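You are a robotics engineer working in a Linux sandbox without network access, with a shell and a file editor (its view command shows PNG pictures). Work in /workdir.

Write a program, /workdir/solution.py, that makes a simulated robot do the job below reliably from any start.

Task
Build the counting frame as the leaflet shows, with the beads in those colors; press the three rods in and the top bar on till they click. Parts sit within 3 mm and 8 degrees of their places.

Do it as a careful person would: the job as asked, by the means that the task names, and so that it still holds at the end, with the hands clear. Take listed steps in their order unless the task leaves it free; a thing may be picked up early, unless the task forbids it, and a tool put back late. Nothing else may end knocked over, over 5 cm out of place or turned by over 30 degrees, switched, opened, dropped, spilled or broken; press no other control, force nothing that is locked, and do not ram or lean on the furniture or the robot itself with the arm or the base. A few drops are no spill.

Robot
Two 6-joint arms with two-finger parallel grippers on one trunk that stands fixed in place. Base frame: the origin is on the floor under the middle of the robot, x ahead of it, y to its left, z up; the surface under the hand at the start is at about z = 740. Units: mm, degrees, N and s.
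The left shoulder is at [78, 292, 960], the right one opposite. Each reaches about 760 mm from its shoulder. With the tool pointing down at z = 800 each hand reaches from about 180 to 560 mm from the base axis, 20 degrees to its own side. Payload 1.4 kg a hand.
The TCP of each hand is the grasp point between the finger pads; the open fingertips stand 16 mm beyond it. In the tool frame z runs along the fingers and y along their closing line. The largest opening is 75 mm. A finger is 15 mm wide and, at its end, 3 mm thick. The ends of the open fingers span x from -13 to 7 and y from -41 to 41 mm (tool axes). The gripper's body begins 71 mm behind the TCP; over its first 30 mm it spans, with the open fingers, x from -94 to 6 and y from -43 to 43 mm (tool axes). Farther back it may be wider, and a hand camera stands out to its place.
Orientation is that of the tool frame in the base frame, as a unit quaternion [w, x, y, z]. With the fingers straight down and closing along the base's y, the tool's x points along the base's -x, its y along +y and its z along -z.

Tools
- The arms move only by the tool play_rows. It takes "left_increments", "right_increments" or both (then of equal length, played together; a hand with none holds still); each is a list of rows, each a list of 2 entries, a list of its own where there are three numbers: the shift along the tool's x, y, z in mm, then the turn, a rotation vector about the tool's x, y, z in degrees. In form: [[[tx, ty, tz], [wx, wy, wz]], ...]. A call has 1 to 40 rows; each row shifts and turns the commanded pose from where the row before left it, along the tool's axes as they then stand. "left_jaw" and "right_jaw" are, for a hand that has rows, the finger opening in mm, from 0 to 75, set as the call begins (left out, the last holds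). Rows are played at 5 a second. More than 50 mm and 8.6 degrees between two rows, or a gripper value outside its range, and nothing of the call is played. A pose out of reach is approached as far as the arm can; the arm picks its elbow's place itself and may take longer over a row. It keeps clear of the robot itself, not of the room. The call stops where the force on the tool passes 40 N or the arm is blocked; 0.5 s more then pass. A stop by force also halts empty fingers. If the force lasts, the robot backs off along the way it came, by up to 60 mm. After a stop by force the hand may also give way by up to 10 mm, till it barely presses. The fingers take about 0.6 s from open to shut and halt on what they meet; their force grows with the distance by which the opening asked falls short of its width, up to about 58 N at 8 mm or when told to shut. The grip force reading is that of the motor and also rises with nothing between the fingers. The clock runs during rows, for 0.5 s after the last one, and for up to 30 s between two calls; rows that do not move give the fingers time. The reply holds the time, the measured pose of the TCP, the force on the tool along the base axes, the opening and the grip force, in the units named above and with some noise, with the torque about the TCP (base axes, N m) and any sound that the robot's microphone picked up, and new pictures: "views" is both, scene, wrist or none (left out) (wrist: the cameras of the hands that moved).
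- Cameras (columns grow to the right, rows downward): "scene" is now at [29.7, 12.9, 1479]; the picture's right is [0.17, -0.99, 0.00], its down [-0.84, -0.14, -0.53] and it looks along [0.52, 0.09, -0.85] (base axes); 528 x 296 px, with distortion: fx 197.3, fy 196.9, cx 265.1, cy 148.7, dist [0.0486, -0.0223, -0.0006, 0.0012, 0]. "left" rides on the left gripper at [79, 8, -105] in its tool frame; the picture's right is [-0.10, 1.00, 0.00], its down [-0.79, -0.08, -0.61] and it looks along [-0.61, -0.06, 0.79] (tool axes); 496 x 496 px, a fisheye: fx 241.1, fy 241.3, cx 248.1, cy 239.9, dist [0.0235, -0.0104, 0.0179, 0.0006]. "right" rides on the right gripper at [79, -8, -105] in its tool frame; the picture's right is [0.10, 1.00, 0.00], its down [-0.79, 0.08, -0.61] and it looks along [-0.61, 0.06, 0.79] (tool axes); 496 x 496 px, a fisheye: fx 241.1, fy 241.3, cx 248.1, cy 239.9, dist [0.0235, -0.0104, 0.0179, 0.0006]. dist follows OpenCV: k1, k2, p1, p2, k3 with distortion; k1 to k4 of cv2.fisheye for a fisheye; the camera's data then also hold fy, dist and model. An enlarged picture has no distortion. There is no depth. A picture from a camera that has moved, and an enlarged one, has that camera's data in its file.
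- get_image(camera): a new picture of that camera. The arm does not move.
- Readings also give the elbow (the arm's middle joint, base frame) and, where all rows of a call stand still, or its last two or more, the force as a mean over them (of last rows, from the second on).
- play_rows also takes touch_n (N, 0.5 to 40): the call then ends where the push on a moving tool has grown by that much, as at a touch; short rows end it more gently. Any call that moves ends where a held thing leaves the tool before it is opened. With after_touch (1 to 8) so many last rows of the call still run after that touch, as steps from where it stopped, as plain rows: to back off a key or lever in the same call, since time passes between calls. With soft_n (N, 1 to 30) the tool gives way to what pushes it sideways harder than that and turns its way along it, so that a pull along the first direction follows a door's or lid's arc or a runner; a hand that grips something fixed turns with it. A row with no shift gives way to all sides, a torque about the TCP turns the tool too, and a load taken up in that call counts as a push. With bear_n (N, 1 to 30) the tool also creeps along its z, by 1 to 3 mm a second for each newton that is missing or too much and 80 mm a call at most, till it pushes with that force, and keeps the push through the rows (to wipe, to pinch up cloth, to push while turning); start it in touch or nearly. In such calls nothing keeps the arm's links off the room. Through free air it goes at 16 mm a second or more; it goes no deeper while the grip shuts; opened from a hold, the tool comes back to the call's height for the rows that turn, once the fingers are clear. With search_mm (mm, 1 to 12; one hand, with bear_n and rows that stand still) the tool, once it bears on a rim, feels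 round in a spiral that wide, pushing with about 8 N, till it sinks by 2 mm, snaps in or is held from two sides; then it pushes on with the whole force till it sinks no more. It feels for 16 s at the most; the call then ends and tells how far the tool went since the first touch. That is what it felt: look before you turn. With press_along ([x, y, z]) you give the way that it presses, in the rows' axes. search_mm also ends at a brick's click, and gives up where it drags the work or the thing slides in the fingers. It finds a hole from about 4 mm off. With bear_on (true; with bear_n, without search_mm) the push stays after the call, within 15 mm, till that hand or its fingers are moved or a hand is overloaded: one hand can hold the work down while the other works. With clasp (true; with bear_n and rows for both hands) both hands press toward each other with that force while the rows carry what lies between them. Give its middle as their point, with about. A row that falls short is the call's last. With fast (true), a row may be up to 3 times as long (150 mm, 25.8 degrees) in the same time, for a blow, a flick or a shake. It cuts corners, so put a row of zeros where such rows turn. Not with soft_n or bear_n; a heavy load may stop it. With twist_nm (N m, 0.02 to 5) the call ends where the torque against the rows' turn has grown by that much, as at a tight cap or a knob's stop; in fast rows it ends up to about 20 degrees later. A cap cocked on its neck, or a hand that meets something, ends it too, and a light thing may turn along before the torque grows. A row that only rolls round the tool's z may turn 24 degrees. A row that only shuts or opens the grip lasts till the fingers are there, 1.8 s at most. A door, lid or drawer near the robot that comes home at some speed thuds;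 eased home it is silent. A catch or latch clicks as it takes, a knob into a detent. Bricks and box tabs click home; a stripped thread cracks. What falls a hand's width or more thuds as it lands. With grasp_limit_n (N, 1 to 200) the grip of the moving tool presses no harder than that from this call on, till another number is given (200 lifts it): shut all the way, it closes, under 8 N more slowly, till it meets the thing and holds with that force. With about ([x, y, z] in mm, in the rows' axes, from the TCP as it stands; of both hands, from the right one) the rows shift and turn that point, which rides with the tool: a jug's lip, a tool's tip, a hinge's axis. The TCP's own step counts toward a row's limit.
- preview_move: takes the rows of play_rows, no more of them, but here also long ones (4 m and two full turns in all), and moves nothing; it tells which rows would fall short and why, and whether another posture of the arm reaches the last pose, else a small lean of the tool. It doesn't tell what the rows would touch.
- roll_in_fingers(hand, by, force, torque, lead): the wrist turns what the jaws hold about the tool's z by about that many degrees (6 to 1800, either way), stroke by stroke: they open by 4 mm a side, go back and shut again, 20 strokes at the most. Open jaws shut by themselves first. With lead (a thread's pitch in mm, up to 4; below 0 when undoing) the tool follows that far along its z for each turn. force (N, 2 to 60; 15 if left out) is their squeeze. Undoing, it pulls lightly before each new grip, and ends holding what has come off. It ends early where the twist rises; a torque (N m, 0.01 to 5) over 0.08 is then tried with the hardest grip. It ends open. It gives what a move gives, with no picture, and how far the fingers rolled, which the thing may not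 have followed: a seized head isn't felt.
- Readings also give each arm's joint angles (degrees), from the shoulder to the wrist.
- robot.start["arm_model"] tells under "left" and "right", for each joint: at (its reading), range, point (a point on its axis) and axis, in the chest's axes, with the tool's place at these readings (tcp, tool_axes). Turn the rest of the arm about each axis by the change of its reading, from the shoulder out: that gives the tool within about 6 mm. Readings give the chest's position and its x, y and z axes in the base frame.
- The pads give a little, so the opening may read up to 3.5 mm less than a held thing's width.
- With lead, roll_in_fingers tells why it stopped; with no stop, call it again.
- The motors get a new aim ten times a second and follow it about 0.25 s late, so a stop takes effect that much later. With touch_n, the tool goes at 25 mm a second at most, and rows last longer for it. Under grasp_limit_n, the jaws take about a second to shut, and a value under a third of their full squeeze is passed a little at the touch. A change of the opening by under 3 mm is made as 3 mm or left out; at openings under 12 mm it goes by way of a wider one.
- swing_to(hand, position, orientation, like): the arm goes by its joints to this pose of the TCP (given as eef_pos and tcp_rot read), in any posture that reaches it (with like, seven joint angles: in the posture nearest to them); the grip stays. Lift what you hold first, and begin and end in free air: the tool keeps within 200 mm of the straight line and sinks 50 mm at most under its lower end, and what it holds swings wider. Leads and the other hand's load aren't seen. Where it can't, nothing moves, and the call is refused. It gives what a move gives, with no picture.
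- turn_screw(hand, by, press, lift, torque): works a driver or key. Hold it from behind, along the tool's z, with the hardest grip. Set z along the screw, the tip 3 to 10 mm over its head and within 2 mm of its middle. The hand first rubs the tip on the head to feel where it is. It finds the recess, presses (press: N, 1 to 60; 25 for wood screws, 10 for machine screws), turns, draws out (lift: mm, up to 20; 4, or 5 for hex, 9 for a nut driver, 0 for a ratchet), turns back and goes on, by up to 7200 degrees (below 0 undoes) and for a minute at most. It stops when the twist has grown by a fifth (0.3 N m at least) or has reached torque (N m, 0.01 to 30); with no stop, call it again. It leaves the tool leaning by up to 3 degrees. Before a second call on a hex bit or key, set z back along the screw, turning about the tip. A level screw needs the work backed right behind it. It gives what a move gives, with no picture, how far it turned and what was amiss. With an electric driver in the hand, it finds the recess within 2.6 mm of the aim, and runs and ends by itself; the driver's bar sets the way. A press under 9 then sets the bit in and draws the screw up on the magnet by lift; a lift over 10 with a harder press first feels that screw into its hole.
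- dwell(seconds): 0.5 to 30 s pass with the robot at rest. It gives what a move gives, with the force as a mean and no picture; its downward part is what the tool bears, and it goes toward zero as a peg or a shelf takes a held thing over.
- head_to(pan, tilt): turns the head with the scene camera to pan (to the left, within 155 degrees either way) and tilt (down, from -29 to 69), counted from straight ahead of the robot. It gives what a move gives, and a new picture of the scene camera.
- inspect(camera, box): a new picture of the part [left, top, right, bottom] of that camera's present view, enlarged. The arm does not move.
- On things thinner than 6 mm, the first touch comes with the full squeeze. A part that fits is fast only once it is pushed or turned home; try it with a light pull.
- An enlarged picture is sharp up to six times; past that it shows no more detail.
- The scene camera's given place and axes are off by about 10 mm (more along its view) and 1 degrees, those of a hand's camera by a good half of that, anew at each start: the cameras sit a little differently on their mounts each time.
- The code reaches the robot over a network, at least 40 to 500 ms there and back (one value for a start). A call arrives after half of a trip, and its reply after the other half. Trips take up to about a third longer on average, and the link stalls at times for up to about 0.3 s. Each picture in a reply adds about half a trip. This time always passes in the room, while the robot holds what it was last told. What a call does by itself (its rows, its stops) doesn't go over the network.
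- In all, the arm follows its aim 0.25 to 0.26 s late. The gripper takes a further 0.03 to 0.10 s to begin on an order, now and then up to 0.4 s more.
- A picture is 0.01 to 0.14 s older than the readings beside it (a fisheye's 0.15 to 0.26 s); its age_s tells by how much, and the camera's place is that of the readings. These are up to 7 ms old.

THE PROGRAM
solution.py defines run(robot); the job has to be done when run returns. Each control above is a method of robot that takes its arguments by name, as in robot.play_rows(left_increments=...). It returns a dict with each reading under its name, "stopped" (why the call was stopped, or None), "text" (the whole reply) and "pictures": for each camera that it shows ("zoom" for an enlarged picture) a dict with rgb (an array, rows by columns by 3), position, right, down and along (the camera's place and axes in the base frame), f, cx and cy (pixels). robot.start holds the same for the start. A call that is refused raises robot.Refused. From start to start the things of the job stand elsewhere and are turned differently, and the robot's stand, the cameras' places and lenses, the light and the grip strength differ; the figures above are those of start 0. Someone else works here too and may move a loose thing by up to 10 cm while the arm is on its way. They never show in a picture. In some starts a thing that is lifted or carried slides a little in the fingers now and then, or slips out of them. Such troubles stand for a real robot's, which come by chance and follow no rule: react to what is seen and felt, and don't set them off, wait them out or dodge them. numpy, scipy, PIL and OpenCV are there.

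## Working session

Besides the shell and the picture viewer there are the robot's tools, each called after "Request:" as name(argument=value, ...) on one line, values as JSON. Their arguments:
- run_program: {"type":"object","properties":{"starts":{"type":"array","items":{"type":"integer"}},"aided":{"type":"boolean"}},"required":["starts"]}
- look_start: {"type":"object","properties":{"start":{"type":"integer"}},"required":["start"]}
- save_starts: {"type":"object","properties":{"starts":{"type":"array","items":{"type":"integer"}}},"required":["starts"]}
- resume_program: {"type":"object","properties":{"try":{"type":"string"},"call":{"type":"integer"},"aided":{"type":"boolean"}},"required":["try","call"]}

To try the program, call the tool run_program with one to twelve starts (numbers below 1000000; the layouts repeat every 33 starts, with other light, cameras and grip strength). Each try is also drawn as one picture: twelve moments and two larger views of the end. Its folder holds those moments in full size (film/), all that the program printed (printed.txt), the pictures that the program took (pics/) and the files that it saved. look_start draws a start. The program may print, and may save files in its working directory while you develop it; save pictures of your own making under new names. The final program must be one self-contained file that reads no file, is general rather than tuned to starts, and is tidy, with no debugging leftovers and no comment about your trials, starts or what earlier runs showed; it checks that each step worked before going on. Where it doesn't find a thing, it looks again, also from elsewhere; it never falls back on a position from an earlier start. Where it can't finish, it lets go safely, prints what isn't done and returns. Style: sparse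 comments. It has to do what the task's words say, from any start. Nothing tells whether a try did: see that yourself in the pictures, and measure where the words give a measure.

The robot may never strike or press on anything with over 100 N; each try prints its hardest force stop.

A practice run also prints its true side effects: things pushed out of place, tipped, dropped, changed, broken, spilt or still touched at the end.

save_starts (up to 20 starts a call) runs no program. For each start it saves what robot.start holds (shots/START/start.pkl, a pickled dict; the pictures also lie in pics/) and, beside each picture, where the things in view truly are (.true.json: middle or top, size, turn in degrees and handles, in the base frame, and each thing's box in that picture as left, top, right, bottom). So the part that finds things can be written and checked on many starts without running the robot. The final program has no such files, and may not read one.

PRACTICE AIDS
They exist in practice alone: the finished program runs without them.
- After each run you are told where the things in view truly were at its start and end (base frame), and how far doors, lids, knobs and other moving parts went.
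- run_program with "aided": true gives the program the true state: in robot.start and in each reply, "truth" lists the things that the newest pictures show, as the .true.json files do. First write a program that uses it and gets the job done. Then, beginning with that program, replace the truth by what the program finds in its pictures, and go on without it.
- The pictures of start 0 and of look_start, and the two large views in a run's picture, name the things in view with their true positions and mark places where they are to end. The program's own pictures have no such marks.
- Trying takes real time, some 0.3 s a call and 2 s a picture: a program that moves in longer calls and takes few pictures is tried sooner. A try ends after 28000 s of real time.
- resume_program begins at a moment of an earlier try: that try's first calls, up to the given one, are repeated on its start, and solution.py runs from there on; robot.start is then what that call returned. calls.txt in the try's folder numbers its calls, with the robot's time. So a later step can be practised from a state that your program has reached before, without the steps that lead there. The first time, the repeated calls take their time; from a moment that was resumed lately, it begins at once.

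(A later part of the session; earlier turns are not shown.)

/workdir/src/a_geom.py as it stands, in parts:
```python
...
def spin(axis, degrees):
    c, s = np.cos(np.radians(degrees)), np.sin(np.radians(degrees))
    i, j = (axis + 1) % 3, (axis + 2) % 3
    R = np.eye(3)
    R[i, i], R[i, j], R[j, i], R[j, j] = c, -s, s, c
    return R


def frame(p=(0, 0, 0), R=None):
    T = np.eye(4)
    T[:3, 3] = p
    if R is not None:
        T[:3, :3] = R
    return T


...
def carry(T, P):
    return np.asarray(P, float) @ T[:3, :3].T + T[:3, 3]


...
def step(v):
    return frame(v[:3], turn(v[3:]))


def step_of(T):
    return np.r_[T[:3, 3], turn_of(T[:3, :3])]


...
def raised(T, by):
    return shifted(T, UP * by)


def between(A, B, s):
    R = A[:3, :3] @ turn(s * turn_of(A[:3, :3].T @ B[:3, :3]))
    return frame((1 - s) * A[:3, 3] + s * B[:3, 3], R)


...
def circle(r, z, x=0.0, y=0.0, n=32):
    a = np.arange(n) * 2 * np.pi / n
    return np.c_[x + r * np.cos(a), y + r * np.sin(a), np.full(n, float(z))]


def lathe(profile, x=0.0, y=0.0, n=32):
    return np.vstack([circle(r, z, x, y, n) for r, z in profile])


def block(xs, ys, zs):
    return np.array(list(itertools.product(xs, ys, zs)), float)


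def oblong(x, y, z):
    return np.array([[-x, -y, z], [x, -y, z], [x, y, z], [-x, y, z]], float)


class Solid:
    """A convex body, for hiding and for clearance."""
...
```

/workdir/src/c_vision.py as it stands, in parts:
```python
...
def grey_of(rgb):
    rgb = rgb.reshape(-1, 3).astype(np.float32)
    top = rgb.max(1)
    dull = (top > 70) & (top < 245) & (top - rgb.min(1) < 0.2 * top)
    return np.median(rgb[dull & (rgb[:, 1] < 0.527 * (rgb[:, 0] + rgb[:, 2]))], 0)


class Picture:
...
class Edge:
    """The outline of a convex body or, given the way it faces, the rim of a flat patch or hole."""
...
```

View /workdir/tmp/m.png

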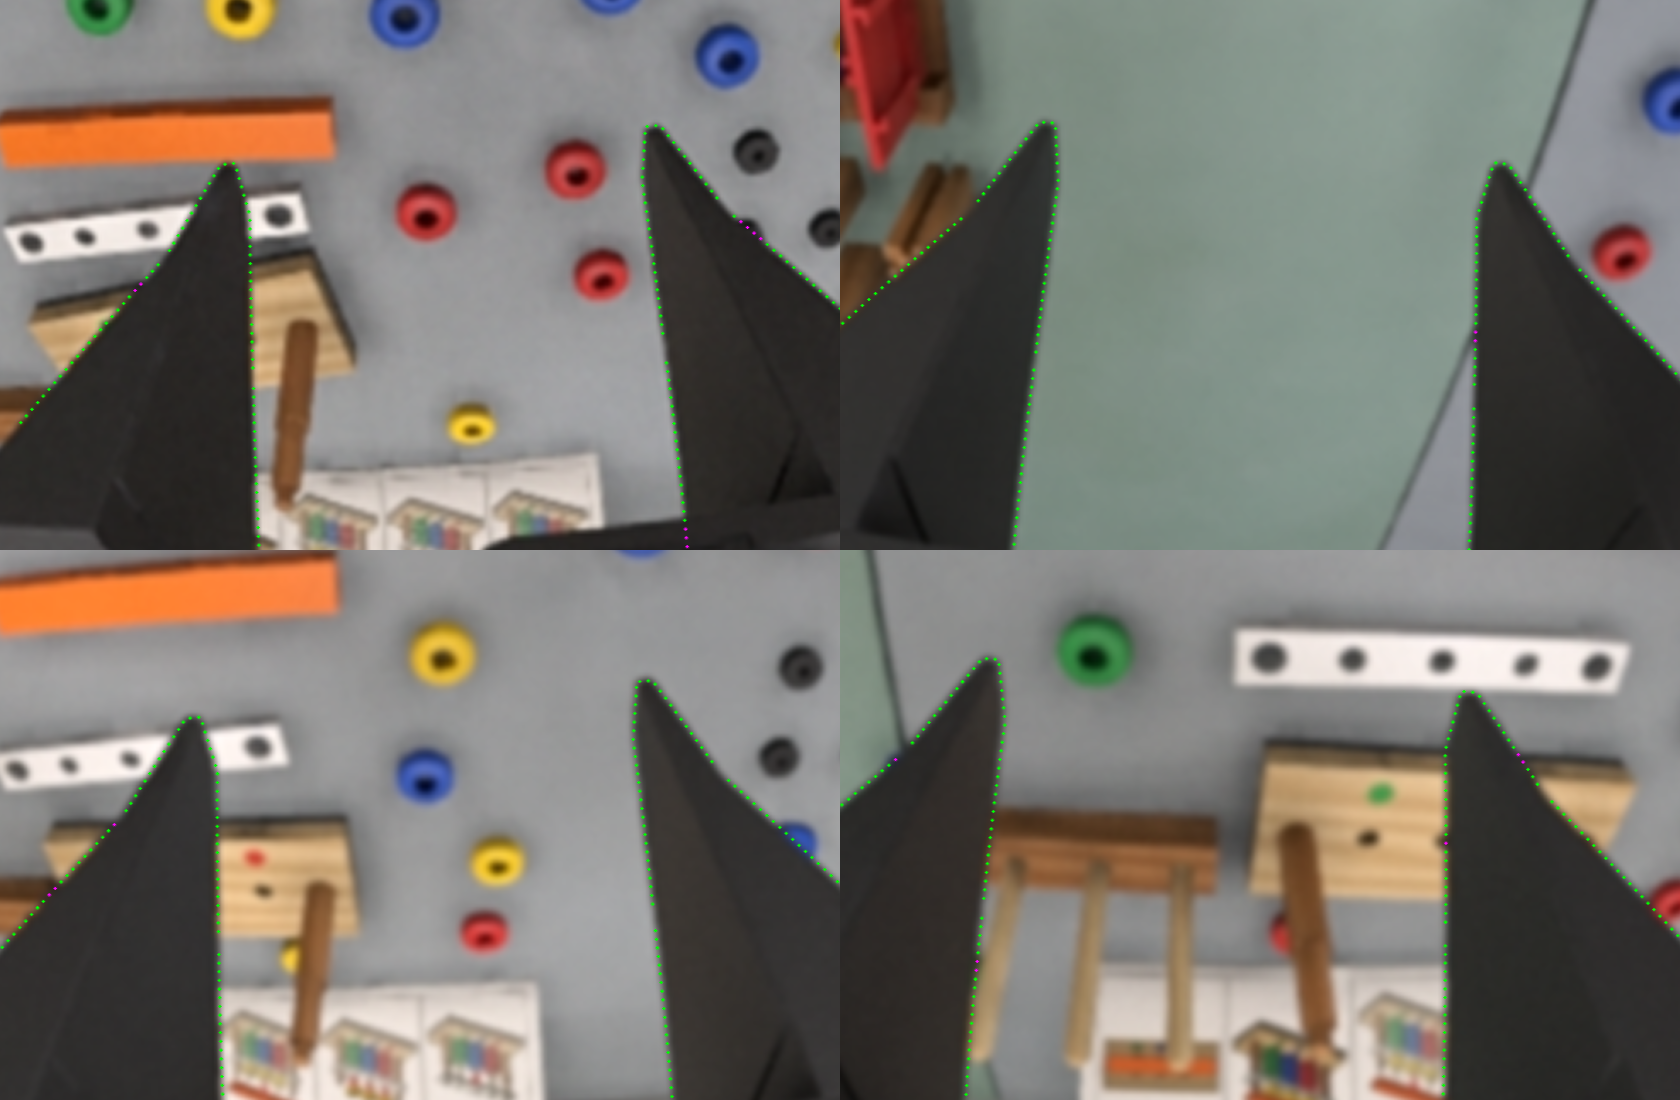

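```bash
cd /workdir/src; cat > d_models.py <<'E'
# ---------------------------------------------------------------- the kit and the gripper

PLATE, SHOULDER, NECK, POST_TOP = 24.0, 101.0, 140.0, 152.0
PITCH, POST_X, DOT_Y = 42.0, 80.0, -31.0
ROD, ROD_FOOT = 139.0, 9.0
RACK_PITCH, RACK_FLOOR, RACK_TOP = 44.0, 4.0, 26.0
COLUMNS = ("red", "blue", "green")
HALF_HEIGHT = {"bead": 8.0, "beam": 6.0, "bar": 8.5, "rod": ROD / 2, "foot": 0.0, "rack": 0.0}


class Model:
    """Edges to see it by, solids that hide things, and balls that fill it."""

    def __init__(self, edges, solids, balls=()):
        self.edges, self.solids = edges, [Solid(s) for s in solids]
        self.balls = np.vstack(balls) if len(balls) else np.zeros((0, 4))


def balls_in(low, high, r=5.0):
    spans = [np.linspace(a + r, b - r, int(np.ceil((b - a - 2 * r) / 9)) + 1)
             for a, b in zip(low, high)]
    P = block(spans[0], spans[1], spans[2][-1:])
    return np.c_[P, np.full(len(P), r + 0.5)]


def balls_up(x, z0, z1, r):
    z = np.linspace(z0 + r, z1 - r, int((z1 - z0) / 6))
    return np.c_[np.full(len(z), x), np.zeros(len(z)), z, np.full(len(z), r + 0.5)]


def bead_model(colour):
    arc = np.linspace(0, np.pi / 2, 5)
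    profile = [(12 + 5 * np.sin(a), s * (3 + 5 * np.cos(a))) for s in (-1, 1) for a in arc]
    edges = [Edge(lathe(profile, n=48), colour)]
    edges += [Edge(circle(6.5, s * 6.7), colour, facing=s * UP, hole=True) for s in (-1, 1)]
    solid = lathe([(14, -8), (17, -4), (17, 4), (14, 8)], n=12)
    return Model(edges, [solid], [np.c_[circle(9, 0, n=8), np.full(8, 8.5)]])


def rod_model():
    h = ROD / 2
    profile = [(3.5, -h), (6, 4 - h), (6, h - 4), (3.5, h)]
    return Model([Edge(lathe(profile), "tan", dense=2)], [lathe(profile, n=8)],
                 [balls_up(0, -h, h, 6)])


def beam_model():
    edges = []
    for s in (-1, 1):
        edges.append(Edge(oblong(95, 14, 6 * s), "white", facing=s * UP, dense=2))
        for x, r in ((-POST_X, 8.5), (-PITCH, 6.5), (0, 6.5), (PITCH, 6.5), (POST_X, 8.5)):
            edges.append(Edge(circle(r, 6 * s, x), "white", facing=s * UP, hole=True))
    return Model(edges, [block((-95, 95), (-14, 14), (-6, 6))],
                 [balls_in((-95, -14, -6), (95, 14, 6))])


def bar_model():
    body = block((-95, 95), (-14, 14), (-8.5, 8.5))
    return Model([Edge(body, "orange", dense=2.5)], [body],
                 [balls_in((-95, -14, -8.5), (95, 14, 8.5))])


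def rack_model():
    body = block((-62, 62), (-18, 18), (0, RACK_TOP))
    return Model([Edge(body, "brown", dense=2)], [body],
                 [balls_in((-62, -18, 0), (62, 18, RACK_TOP))])


def foot_model():
    edges = [Edge(block((-100, 100), (-45, 45), (9, PLATE)), "tan", dense=2)]
    solids = [block((-100, 100), (-45, 45), (0, PLATE))]
    balls = [balls_in((-100, -45, 0), (100, 45, PLATE))]
    for x in (-POST_X, POST_X):
        for r, z0, z1 in ((10, PLATE, SHOULDER), (8, SHOULDER, NECK), (5, NECK, POST_TOP)):
            profile = [(r, z0), (r, z1 - 1), (r - 1, z1)]
            span = (z0 + (1 if z0 > PLATE else -1), z1 + (1 if z1 == POST_TOP else -2))
            edges.append(Edge(lathe(profile, x), "brown", len(solids), heights=span))
            solids.append(lathe(profile[:2], x, n=10))
            balls.append(balls_up(x, z0 - r, z1 + r / 3, r))
    for i, colour in enumerate(COLUMNS):
        x = (i - 1) * PITCH
        edges.append(Edge(circle(6.1, PLATE, x), "tan", facing=UP, hole=True))
        edges.append(Edge(circle(6.8, PLATE, x, DOT_Y), colour, facing=UP))
    return Model(edges, solids, balls)


def finger_parts(gap):
    """Tip, middle and root of both fingers; a section is z, least x, inner y and thickness."""
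    sections = [(16, -4.1, 0, 2.8), (-8, -24.3, 0.5, 7.7), (-45, -57.4, 4.5, 21.8), (-63, -94, 3, 27)]
    corners = [np.array([[x, y, z], [7.8, 0, z], [7.8, t, z], [x, y + 2.5, z]])
               for z, x, y, t in sections]
    return [(np.vstack(corners[i:i + 2]) + [0, gap / 2, 0]) * [1, s, 1]
            for s in (-1, 1) for i in range(3)]


def finger_model(gap):
    spans = [(-7, 30), (-44, -9), None] * 2
    return Model([Edge(p, "black", heights=s, dense=2)
                  for p, s in zip(finger_parts(gap), spans) if s], [])


HAND_SOLIDS = {}


def hand_solids(gap):
    """Fingers, palm, motor and wrist, and last the camera's stalk and the camera."""
    gap = round(gap)
    if gap not in HAND_SOLIDS:
        wide = max(45, gap / 2 + 27)
        HAND_SOLIDS[gap] = [Solid(p) for p in finger_parts(gap) + [
            block((-94, 8), (-wide, wide), (-63, -76)),
            block((-94, 6), (-45, 45), (-76, -102)),
            lathe([(31, -100), (31, -135), (62, -140), (62, -205)], -44, n=10),
            block((-20, 80), (-13, 13), (-109, -121)),
            carry(frame((86, 0, -115), spin(1, -38)), block((-13, 13), (-21, 21), (-13, 13)))]]
    return HAND_SOLIDS[gap]


MODELS = {"rod": rod_model(), "beam": beam_model(), "bar": bar_model(), "rack": rack_model(),
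          "foot": foot_model(), **{c: bead_model(c) for c in COLUMNS + ("yellow",)}}


E
cat > e_arm.py <<'E'
# ---------------------------------------------------------------- arms

DOWN = np.diag([-1.0, 1.0, -1.0])
UPPER, FORE, KINK = 264.0, np.hypot(245, 60), np.degrees(np.arctan2(60, 245))
LIMITS = np.array([[-148, 173], [-88, 118], [2, 175], [-88, 88], [2, 178], [-118, 118]], float)
FRICTION = np.array([0.2, 0.6, 0.5, 0.3, 0.3, 0.25])
WOBBLE = np.array([0.7, 0.7, 0.7, 0.18, 0.18, 0.18])


def chain(hand, q):
    """The tool's pose, and the shoulder, elbow and two wrist points."""
    s = SIDE[hand]
    R = spin(2, -s * q[0])
    points = [np.array([60, 300 * s, 960]) + R[:, 0] * 20]
    for angle, link in ((q[1], (0, 0, UPPER)), (q[2] - 90, (245, 0, 60)), (q[3] - 90, (0, 0, -74))):
        R = R @ spin(1, angle)
        points.append(points[-1] + R @ link)
    R = R @ spin(0, s * (q[4] - 90)) @ spin(2, s * q[5])
    return frame(points[-1] + R @ (-44, 0, -166.3), R @ DOWN), points


def solve(hand, T):
    """Joint angles for a pose, and the reach to spare (below zero where there is none)."""
    s = SIDE[hand]
    w = T[:3, 3] - 166.3 * T[:3, 2] - 44 * T[:3, 0] - (60, 300 * s, 960)
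    yaw = np.degrees(np.arctan2(w[1], w[0]))
    M = spin(2, -yaw) @ T[:3, :3] @ DOWN
    pitch = np.arctan2(M[0, 2], M[2, 2])
    r, z = np.hypot(w[0], w[1]) - 20 + 74 * np.sin(pitch), w[2] + 74 * np.cos(pitch)
    span = np.hypot(r, z)
    d = np.clip(span, 30, UPPER + FORE - 1e-6)
    lift = np.degrees(np.arctan2(r, z) - np.arccos((UPPER**2 + d * d - FORE**2) / (2 * UPPER * d)))
    bend = 180 + KINK - np.degrees(np.arccos((UPPER**2 + FORE**2 - d * d) / (2 * UPPER * FORE)))
    q = np.array([-s * yaw, lift, bend, np.degrees(pitch) - lift - bend + 180,
                  90 - s * np.degrees(np.arcsin(np.clip(M[1, 2], -1, 1))),
                  s * np.degrees(np.arctan2(M[1, 0], M[1, 1]))])
    room = min((q - LIMITS[:, 0]).min(), (LIMITS[:, 1] - q).min())
    return q, min(UPPER + FORE - span, 4 * (room - 3))


def weight_on(hand, q):
    """Rough torques of the arm's own weight on its joints (N m)."""
    T, p = chain(hand, q)
    masses = np.array([1.1, 0.95, 0.4, 0.9])[:, None] * 9.81e-3
    centres = np.array(p[1:] + [carry(T, (-44, 0, -130))])
    out = spin(2, -SIDE[hand] * q[0])
    arms = [((centres[i:] - p[i]) * masses[i:]).sum(0) @ out[:, 0] for i in range(3)]
    return np.r_[0, arms, -SIDE[hand] * masses[3, 0] * ((centres[3] - p[3]) @ out[:, 1]), 0]


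def tool_turn(yaw, tilt):
    """Fingers down and closing level, leaning by tilt toward the heading yaw."""
    return spin(2, yaw) @ spin(1, -tilt) @ DOWN


def pose_read(reply, hand):
    w, x, y, z = reply[hand + "_tcp_rot"]
    return frame(reply[hand + "_eef_pos"], Rotation.from_quat([x, y, z, w]).as_matrix())


class Belief:
    """One Gaussian over the errors of arms and cameras and the places of things."""

    def __init__(self):
        self.x, self.P = np.zeros(0), np.zeros((0, 0))

    def add(self, spread):
        n, k = len(self.x), len(spread)
        self.x, self.P = np.r_[self.x, np.zeros(k)], np.pad(self.P, (0, k))
        index = np.arange(n, n + k)
        self.forget(index, spread)
        return index

    def forget(self, index, spread, keep=0.0):
        self.x[index] *= keep
        self.P[index] *= keep
        self.P[:, index] *= keep
        self.P[index, index] += (1 - keep**2) * np.square(spread)

    def surprise(self, index, J, r):
        S = J @ self.P[np.ix_(index, index)] @ J.T + np.eye(len(r))
        return r @ np.linalg.solve(S, r)

    def update(self, index, J, r):
        """Takes in that J times the change of x[index] is r, with unit noise."""
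        PJ = self.P[:, index] @ J.T
        K = PJ @ np.linalg.inv(J @ PJ[index] + np.eye(len(r)))
        self.x += K @ r
        self.P -= K @ PJ.T
        self.P = (self.P + self.P.T) / 2


class Head:
    name = "scene"

    def __init__(self, start, belief):
        self.belief, self.index = belief, belief.add([7, 7, 14, 0.8, 0.8, 0.8])
        self.grey = grey_of(start["pictures"]["scene"]["rgb"])

    def camera(self, read, x):
        return read @ step(x)


class Arm:
    """One arm. Its poses are true ones: the readings put right by what the camera has shown."""

    def __init__(self, name, robot, belief):
        self.name, self.robot, self.belief = name, robot, belief
        self.index = belief.add([2] * 6 + [0.01, 0.15, 0.2, 0.5, 0.5, 0.01]
                                + [4, 4, 8, 0.5, 0.5, 0.5] + list(WOBBLE))
        belief.x[self.index[6:12]] = (0, 0.08, 0.1, 0.4, 0.3, 0)
        data = robot.start["pictures"][name]
        self.grey = grey_of(data["rgb"])
        self.nominal = inv(pose_read(robot.start, name)) @ Picture(data, self.grey).read
        self.lag, self.order = np.zeros(6), 75.0
        self.held, self.grip = None, None
        self.q = solve(name, pose_read(robot.start, name))[0]
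        self.take_in(robot.start)

    def take_in(self, reply):
        q = solve(self.name, pose_read(reply, self.name))[0]
        self.belief.forget(self.index[18:], WOBBLE, np.exp(-norm(q - self.q) / 25))
        self.q, self.reply = q, reply
        self.gap = max(reply[self.name + "_gripper_width"], 0.0)

    def tool(self, q, x):
        sag = x[6:12] * weight_on(self.name, q)
        return chain(self.name, q + x[:6] + sag)[0] @ step(x[18:])

    def camera(self, read, x):
        q = solve(self.name, read @ inv(self.nominal))[0]
        return self.tool(q, x) @ self.nominal @ step(x[12:18])

    @property
    def mount(self):
        return self.nominal @ step(self.belief.x[self.index[12:18]])

    @property
    def pose(self):
        return self.tool(self.q, self.belief.x[self.index])

    def joints(self, T):
        """The readings at which the tool truly is at T, and the reach to spare."""
        x = self.belief.x[self.index]
        q, spare = solve(self.name, T @ inv(step(x[18:])))
        q = q - x[:6] - x[6:12] * weight_on(self.name, q)
        return q, min(spare, 4 * min((q - LIMITS[:, 0]).min() - 2, (LIMITS[:, 1] - q).min() - 2),
                      spare + 4 * min(q[2] - KINK - 8, 0))

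    def rows_through(self, qs):
        """Rows through these readings, each led by the lag that friction will cause."""
        last, before = chain(self.name, self.q + self.lag)[0], self.q
        rows = []
        for q in qs:
            self.lag = np.clip(self.lag + 3 * (q - before), -FRICTION, FRICTION)
            aim = chain(self.name, q + self.lag)[0]
            size = step_of(inv(last) @ aim)
            n = int(max(norm(size[:3]) / 48, norm(size[3:]) / 8.3)) + 1
            for T in [between(last, aim, (i + 1) / n) for i in range(n)]:
                v = step_of(inv(last) @ T)
                rows.append([v[:3].tolist(), v[3:].tolist()])
                last = T
            before = q
        return rows

    def play(self, rows, jaw=None, **options):
        if jaw is not None:
            self.order = options[self.name + "_jaw"] = float(np.clip(jaw, 0, 75))
        for i in range(0, len(rows), 40):
            self.take_in(self.robot.play_rows(**{self.name + "_increments": rows[i:i + 40]}, **options))
            if self.reply["stopped"]:
                self.lag[:] = 0
                break
        return self.reply

    def wait(self, rows=2, **options):
        return self.play([[[0, 0, 0], [0, 0, 0]]] * rows, **options)

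    def line(self, T, pace=12.0, **options):
        """Goes straight to T by so many mm a row."""
        start = self.pose
        size = step_of(inv(start) @ T)
        n = int(max(norm(size[:3]) / pace, norm(size[3:]) / 5)) + 1
        qs = [self.joints(between(start, T, (i + 1) / n))[0] for i in range(n)]
        return self.play(self.rows_through(qs), **options)

    def miss(self, T, about=(0, 0, 0)):
        return carry(T, about) - carry(self.pose, about)

    def settle(self, T, within=1.0, about=(0, 0, 0), tries=5):
        """Corrects till a point of the tool is where T puts it; height counts half."""
        for _ in range(tries):
            if norm(self.miss(T, about) * (1, 1, 0.5)) < within:
                return True
            if self.line(T)["stopped"]:
                break
        return False


E
cd /workdir; cat > build.sh <<'E'
#!/bin/bash
# build.sh [extra files] -> solution.py
cd /workdir; cat src/*.py "$@" > solution.py
E
chmod +x build.sh
cat > e4.py <<'E'
np.set_printoptions(precision=1,suppress=True,linewidth=200)
def run(robot):
    B=Belief();a=Arm('right',robot,B);b=Arm('left',robot,B)
    b.line(frame((240,420,1000),tool_turn(30,0)),30);a.line(frame((240,-420,1000),tool_turn(-30,0)),30)
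    r=robot.head_to(pan=-6,tilt=60)
    for box in([130,85,410,243],[150,95,290,174],[260,95,400,174],[130,150,290,240],[250,150,410,240]): robot.inspect(camera='scene',box=box)
    rng=np.random.default_rng(1);out=[]
    for a,s in((a,1),(b,-1)):
      for i in range(8):
        T=frame(np.array([400,-30*s,880])+rng.uniform(-25,25,3)*[1,1,.5],tool_turn(s*(80+rng.uniform(-10,10)),20+rng.uniform(-5,5)))
        a.line(raised(T,40),30);e=[a.miss(raised(T,40))]
        for z in(20,10,4,0): a.line(raised(T,z),6);e.append(a.miss(raised(T,z)))
        a.line(raised(T,-40),8);e.append(a.miss(raised(T,-40)))
        for k in range(3): a.line(raised(T,-40));e.append(a.miss(raised(T,-40)))
        out.append(e);a.line(raised(T,60),30)
      a.line(frame((240,-420*s,1000),tool_turn(-30*s,0)),30)
      print(np.sqrt(np.mean(np.square(out),0)).tolist().__repr__()[:0],np.sqrt(np.mean(np.square(out),0)).T,np.mean(out,0).T);out=[]
E
./build.sh e4.py
```

```text
(no output)
```

Request:
run_program(starts=[3])

```text
start 3: the program ran to its end; ended at 192 s after 170 calls; force stops 0; side effects: none; picture: runs/007_start3/film.png
truly, at the start (base frame, mm): counting frame foot middle [527.0, 141.0, 816.0], turned -99.0 degrees; red bead middle [446.0, 285.0, 748.0], turned -19.0 degrees; red bead middle [402.0, 176.0, 748.0], turned -55.0 degrees; red bead middle [250.0, 100.0, 748.0], turned -85.0 degrees; red bead middle [323.0, 137.0, 748.0], turned -80.0 degrees; blue bead middle [566.0, 294.0, 748.0], turned 162.0 degrees; blue bead middle [353.0, -176.0, 748.0], turned 115.0 degrees; blue bead middle [249.0, 242.0, 748.0], turned -30.0 degrees; blue bead middle [255.0, -79.0, 748.0], turned -55.0 degrees; green bead middle [571.0, -126.0, 748.0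], turned 30.0 degrees; green bead middle [454.0, -105.0, 748.0], turned 11.0 degrees; green bead middle [277.0, -150.0, 748.0], turned 150.0 degrees; green bead middle [531.0, -9.0, 748.0], turned 86.0 degrees; yellow bead middle [292.0, -250.0, 748.0], turned 107.0 degrees; yellow bead middle [472.0, -35.0, 748.0], turned -178.0 degrees; yellow bead middle [310.0, 216.0, 748.0], turned -168.0 degrees
truly, at the end (base frame, mm): counting frame foot middle [527.0, 141.0, 816.0], turned -99.0 degrees; red bead middle [446.0, 285.0, 748.0], turned -19.0 degrees; red bead middle [402.0, 176.0, 748.0], turned -55.0 degrees; red bead middle [250.0, 100.0, 748.0], turned -85.0 degrees; red bead middle [323.0, 137.0, 748.0], turned -80.0 degrees; blue bead middle [566.0, 294.0, 748.0], turned 162.0 degrees; blue bead middle [353.0, -176.0, 748.0], turned 115.0 degrees; blue bead middle [249.0, 242.0, 748.0], turned -30.0 degrees; blue bead middle [255.0, -79.0, 748.0], turned -55.0 degrees; green bead middle [571.0, -126.0, 748.0], turned 30.0 degrees; green bead middle [454.0, -105.0, 748.0], turned 11.0 degrees; green bead middle [277.0, -150.0, 748.0], turned 150.0 degrees; green bead middle [531.0, -9.0, 748.0], turned 86.0 degrees; yellow bead middle [292.0, -250.0, 748.0], turned 107.0 degrees; yellow bead middle [472.0, -35.0, 748.0], turned -178.0 degrees; yellow bead middle [310.0, 216.0, 748.0], turned -168.0 degrees
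 [[1.  0.8 0.6 0.6 0.7 0.6 1.1 1.4 1.1]
 [0.8 0.9 0.7 0.7 0.6 0.5 0.7 0.6 1. ]
 [2.2 1.5 1.  1.2 0.7 0.9 1.8 1.3 1.7]] [[ 0.6  0.2  0.3 -0.2  0.4 -0.1  0.7 -0.5 -0.1]
 [-0.2  0.3  0.1  0.1 -0.2  0.2  0.1 -0.  -0.3]
 [-2.  -1.2  0.3  0.1 -0.  -0.5  1.5  0.7 -0.1]]
 [[1.  0.9 0.5 0.7 0.7 0.6 0.8 0.9 1.5]
 [0.8 0.5 0.4 0.4 0.7 0.9 1.  0.5 0.6]
 [2.4 1.2 0.5 0.8 0.8 1.2 1.8 1.1 1.6]] [[-0.6  0.2  0.3  0.1  0.1  0.2  0.4  0.7 -0.7]
 [ 0.2  0.1 -0.1  0.1 -0.4  0.5 -0.7 -0.2  0.3]
 [-2.1 -0.8 -0.1  0.5  0.5 -0.9  1.4  0.8  0. ]]
```

```bash
cd /workdir && ls -la . src && cat build.sh && cat src/a_geom.py
```

```text
.:
total 140
drwxr-xr-x  8 agent agent  4096 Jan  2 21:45 .
drwxr-xr-x 22 root  root   4096 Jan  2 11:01 ..
-rw-r--r--  1 agent agent  2517 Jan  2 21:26 an1.py
-rw-r--r--  1 agent agent  1310 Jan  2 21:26 an2.py
-rw-r--r--  1 agent agent  1220 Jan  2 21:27 an3.py
-rw-r--r--  1 agent agent   480 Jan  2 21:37 an4.py
-rw-r--r--  1 agent agent  1067 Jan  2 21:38 an5.py
-rwxr-xr-x  1 agent agent    97 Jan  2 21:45 build.sh
-rw-r--r--  1 agent agent  3435 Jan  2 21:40 dims.py
-rw-r--r--  1 agent agent  4409 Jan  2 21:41 dims2.py
-rw-r--r--  1 agent agent   899 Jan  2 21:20 e1.py
-rw-r--r--  1 agent agent  1883 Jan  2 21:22 e2.py
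-rw-r--r--  1 agent agent  1725 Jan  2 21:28 e3.py
-rw-r--r--  1 agent agent  1170 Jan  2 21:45 e4.py
-rw-r--r--  1 agent agent  2275 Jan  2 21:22 explib.py
-rw-r--r--  1 agent agent  2646 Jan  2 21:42 fing.py
-rw-r--r--  1 agent agent  3180 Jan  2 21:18 kin.py
-rw-r--r--  1 agent agent  1167 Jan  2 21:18 kin0.py
-rwxr-xr-x  1 agent agent    92 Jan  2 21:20 mk.sh
-rw-r--r--  1 agent agent   589 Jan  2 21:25 mont.py
drwxr-xr-x  2 agent agent  4096 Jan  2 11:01 pics
drwxr-xr-x  8 agent agent  4096 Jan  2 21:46 runs
drwxr-xr-x 22 agent agent  4096 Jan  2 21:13 shots
-rw-r--r--  1 agent agent 27067 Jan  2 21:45 solution.py
drwxr-xr-x  2 agent agent  4096 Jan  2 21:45 src
drwxr-xr-x  3 agent agent  4096 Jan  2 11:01 start0
drwxr-xr-x  2 agent agent  4096 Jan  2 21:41 tmp

src:
total 40
drwxr-xr-x 2 agent agent 4096 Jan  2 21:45 .
drwxr-xr-x 8 agent agent 4096 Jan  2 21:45 ..
-rw-r--r-- 1 agent agent 3283 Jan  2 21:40 a_geom.py
-rw-r--r-- 1 agent agent 9433 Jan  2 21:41 c_vision.py
-rw-r--r-- 1 agent agent 5038 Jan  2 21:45 d_models.py
-rw-r--r-- 1 agent agent 8143 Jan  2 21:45 e_arm.py
#!/bin/bash
# build.sh [extra files] -> solution.py
cd /workdir; cat src/*.py "$@" > solution.py
"""Builds the counting frame: rods, beads, middle beam, yellow beads, top bar."""
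import itertools

import cv2
import numpy as np
from scipy.spatial import ConvexHull
from scipy.spatial.transform import Rotation

TABLE = 740.0
HANDS = ("left", "right")
SIDE = {"left": 1, "right": -1}
UP = np.array([0.0, 0.0, 1.0])
norm = np.linalg.norm


# ---------------------------------------------------------------- geometry

def spin(axis, degrees):
    c, s = np.cos(np.radians(degrees)), np.sin(np.radians(degrees))
    i, j = (axis + 1) % 3, (axis + 2) % 3
    R = np.eye(3)
    R[i, i], R[i, j], R[j, i], R[j, j] = c, -s, s, c
    return R


def frame(p=(0, 0, 0), R=None):
    T = np.eye(4)
    T[:3, 3] = p
    if R is not None:
        T[:3, :3] = R
    return T


def flat(x, y, z, yaw=0.0):
    return frame((x, y, z), spin(2, yaw))


def inv(T):
    return frame(-T[:3, :3].T @ T[:3, 3], T[:3, :3].T)


def carry(T, P):
    return np.asarray(P, float) @ T[:3, :3].T + T[:3, 3]


def turn(degrees):
    return cv2.Rodrigues(np.radians(np.array(degrees, float)))[0]


def turn_of(R):
    return np.degrees(Rotation.from_matrix(R).as_rotvec())


def step(v):
    return frame(v[:3], turn(v[3:]))


def step_of(T):
    return np.r_[T[:3, 3], turn_of(T[:3, :3])]


def shifted(T, by):
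    return frame(T[:3, 3] + by, T[:3, :3])


def raised(T, by):
    return shifted(T, UP * by)


def between(A, B, s):
    R = A[:3, :3] @ turn(s * turn_of(A[:3, :3].T @ B[:3, :3]))
    return frame((1 - s) * A[:3, 3] + s * B[:3, 3], R)


def yaw_of(T):
    return np.degrees(np.arctan2(T[1, 0], T[0, 0]))


def wrap(a, period=360.0):
    return (a + period / 2) % period - period / 2


def unit(v):
    return v / (norm(v, axis=-1, keepdims=True) + 1e-12)


def lean_of(T):
    return np.degrees(np.arccos(np.clip(T[2, 2], -1, 1)))


def aligning(a, b):
    """The least rotation that takes direction a to direction b."""
    c = np.cross(a, b)
    return turn(unit(c) * np.degrees(np.arctan2(norm(c), a @ b)))


def circle(r, z, x=0.0, y=0.0, n=32):
    a = np.arange(n) * 2 * np.pi / n
    return np.c_[x + r * np.cos(a), y + r * np.sin(a), np.full(n, float(z))]


def lathe(profile, x=0.0, y=0.0, n=32):
    return np.vstack([circle(r, z, x, y, n) for r, z in profile])


def block(xs, ys, zs):
    return np.array(list(itertools.product(xs, ys, zs)), float)


def oblong(x, y, z):
    return np.array([[-x, -y, z], [x, -y, z], [x, y, z], [-x, y, z]], float)


class Solid:
    """A convex body, for hiding and for clearance."""

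    def __init__(self, points):
        planes = np.unique(ConvexHull(points).equations.round(4), axis=0)
        self.points, self.normals, self.offsets = points, planes[:, :3], planes[:, 3]
        self.centre = (points.min(0) + points.max(0)) / 2
        self.radius = norm(points - self.centre, axis=1).max()

    def distance(self, P):
        return (P @ self.normals.T + self.offsets).max(-1)

    def hides(self, eye, P, margin):
        a = self.normals @ eye + self.offsets - margin
        d = (P - eye) @ self.normals.T
        d[np.abs(d) < 1e-9] = 1e-9
        t = -a / d
        enter = np.maximum(np.where(d < 0, t, 0).max(1), 0)
        leave = np.minimum(np.where(d > 0, t, 1).min(1), 1 - 2.0 / norm(P - eye, axis=1))
        return enter < leave
```

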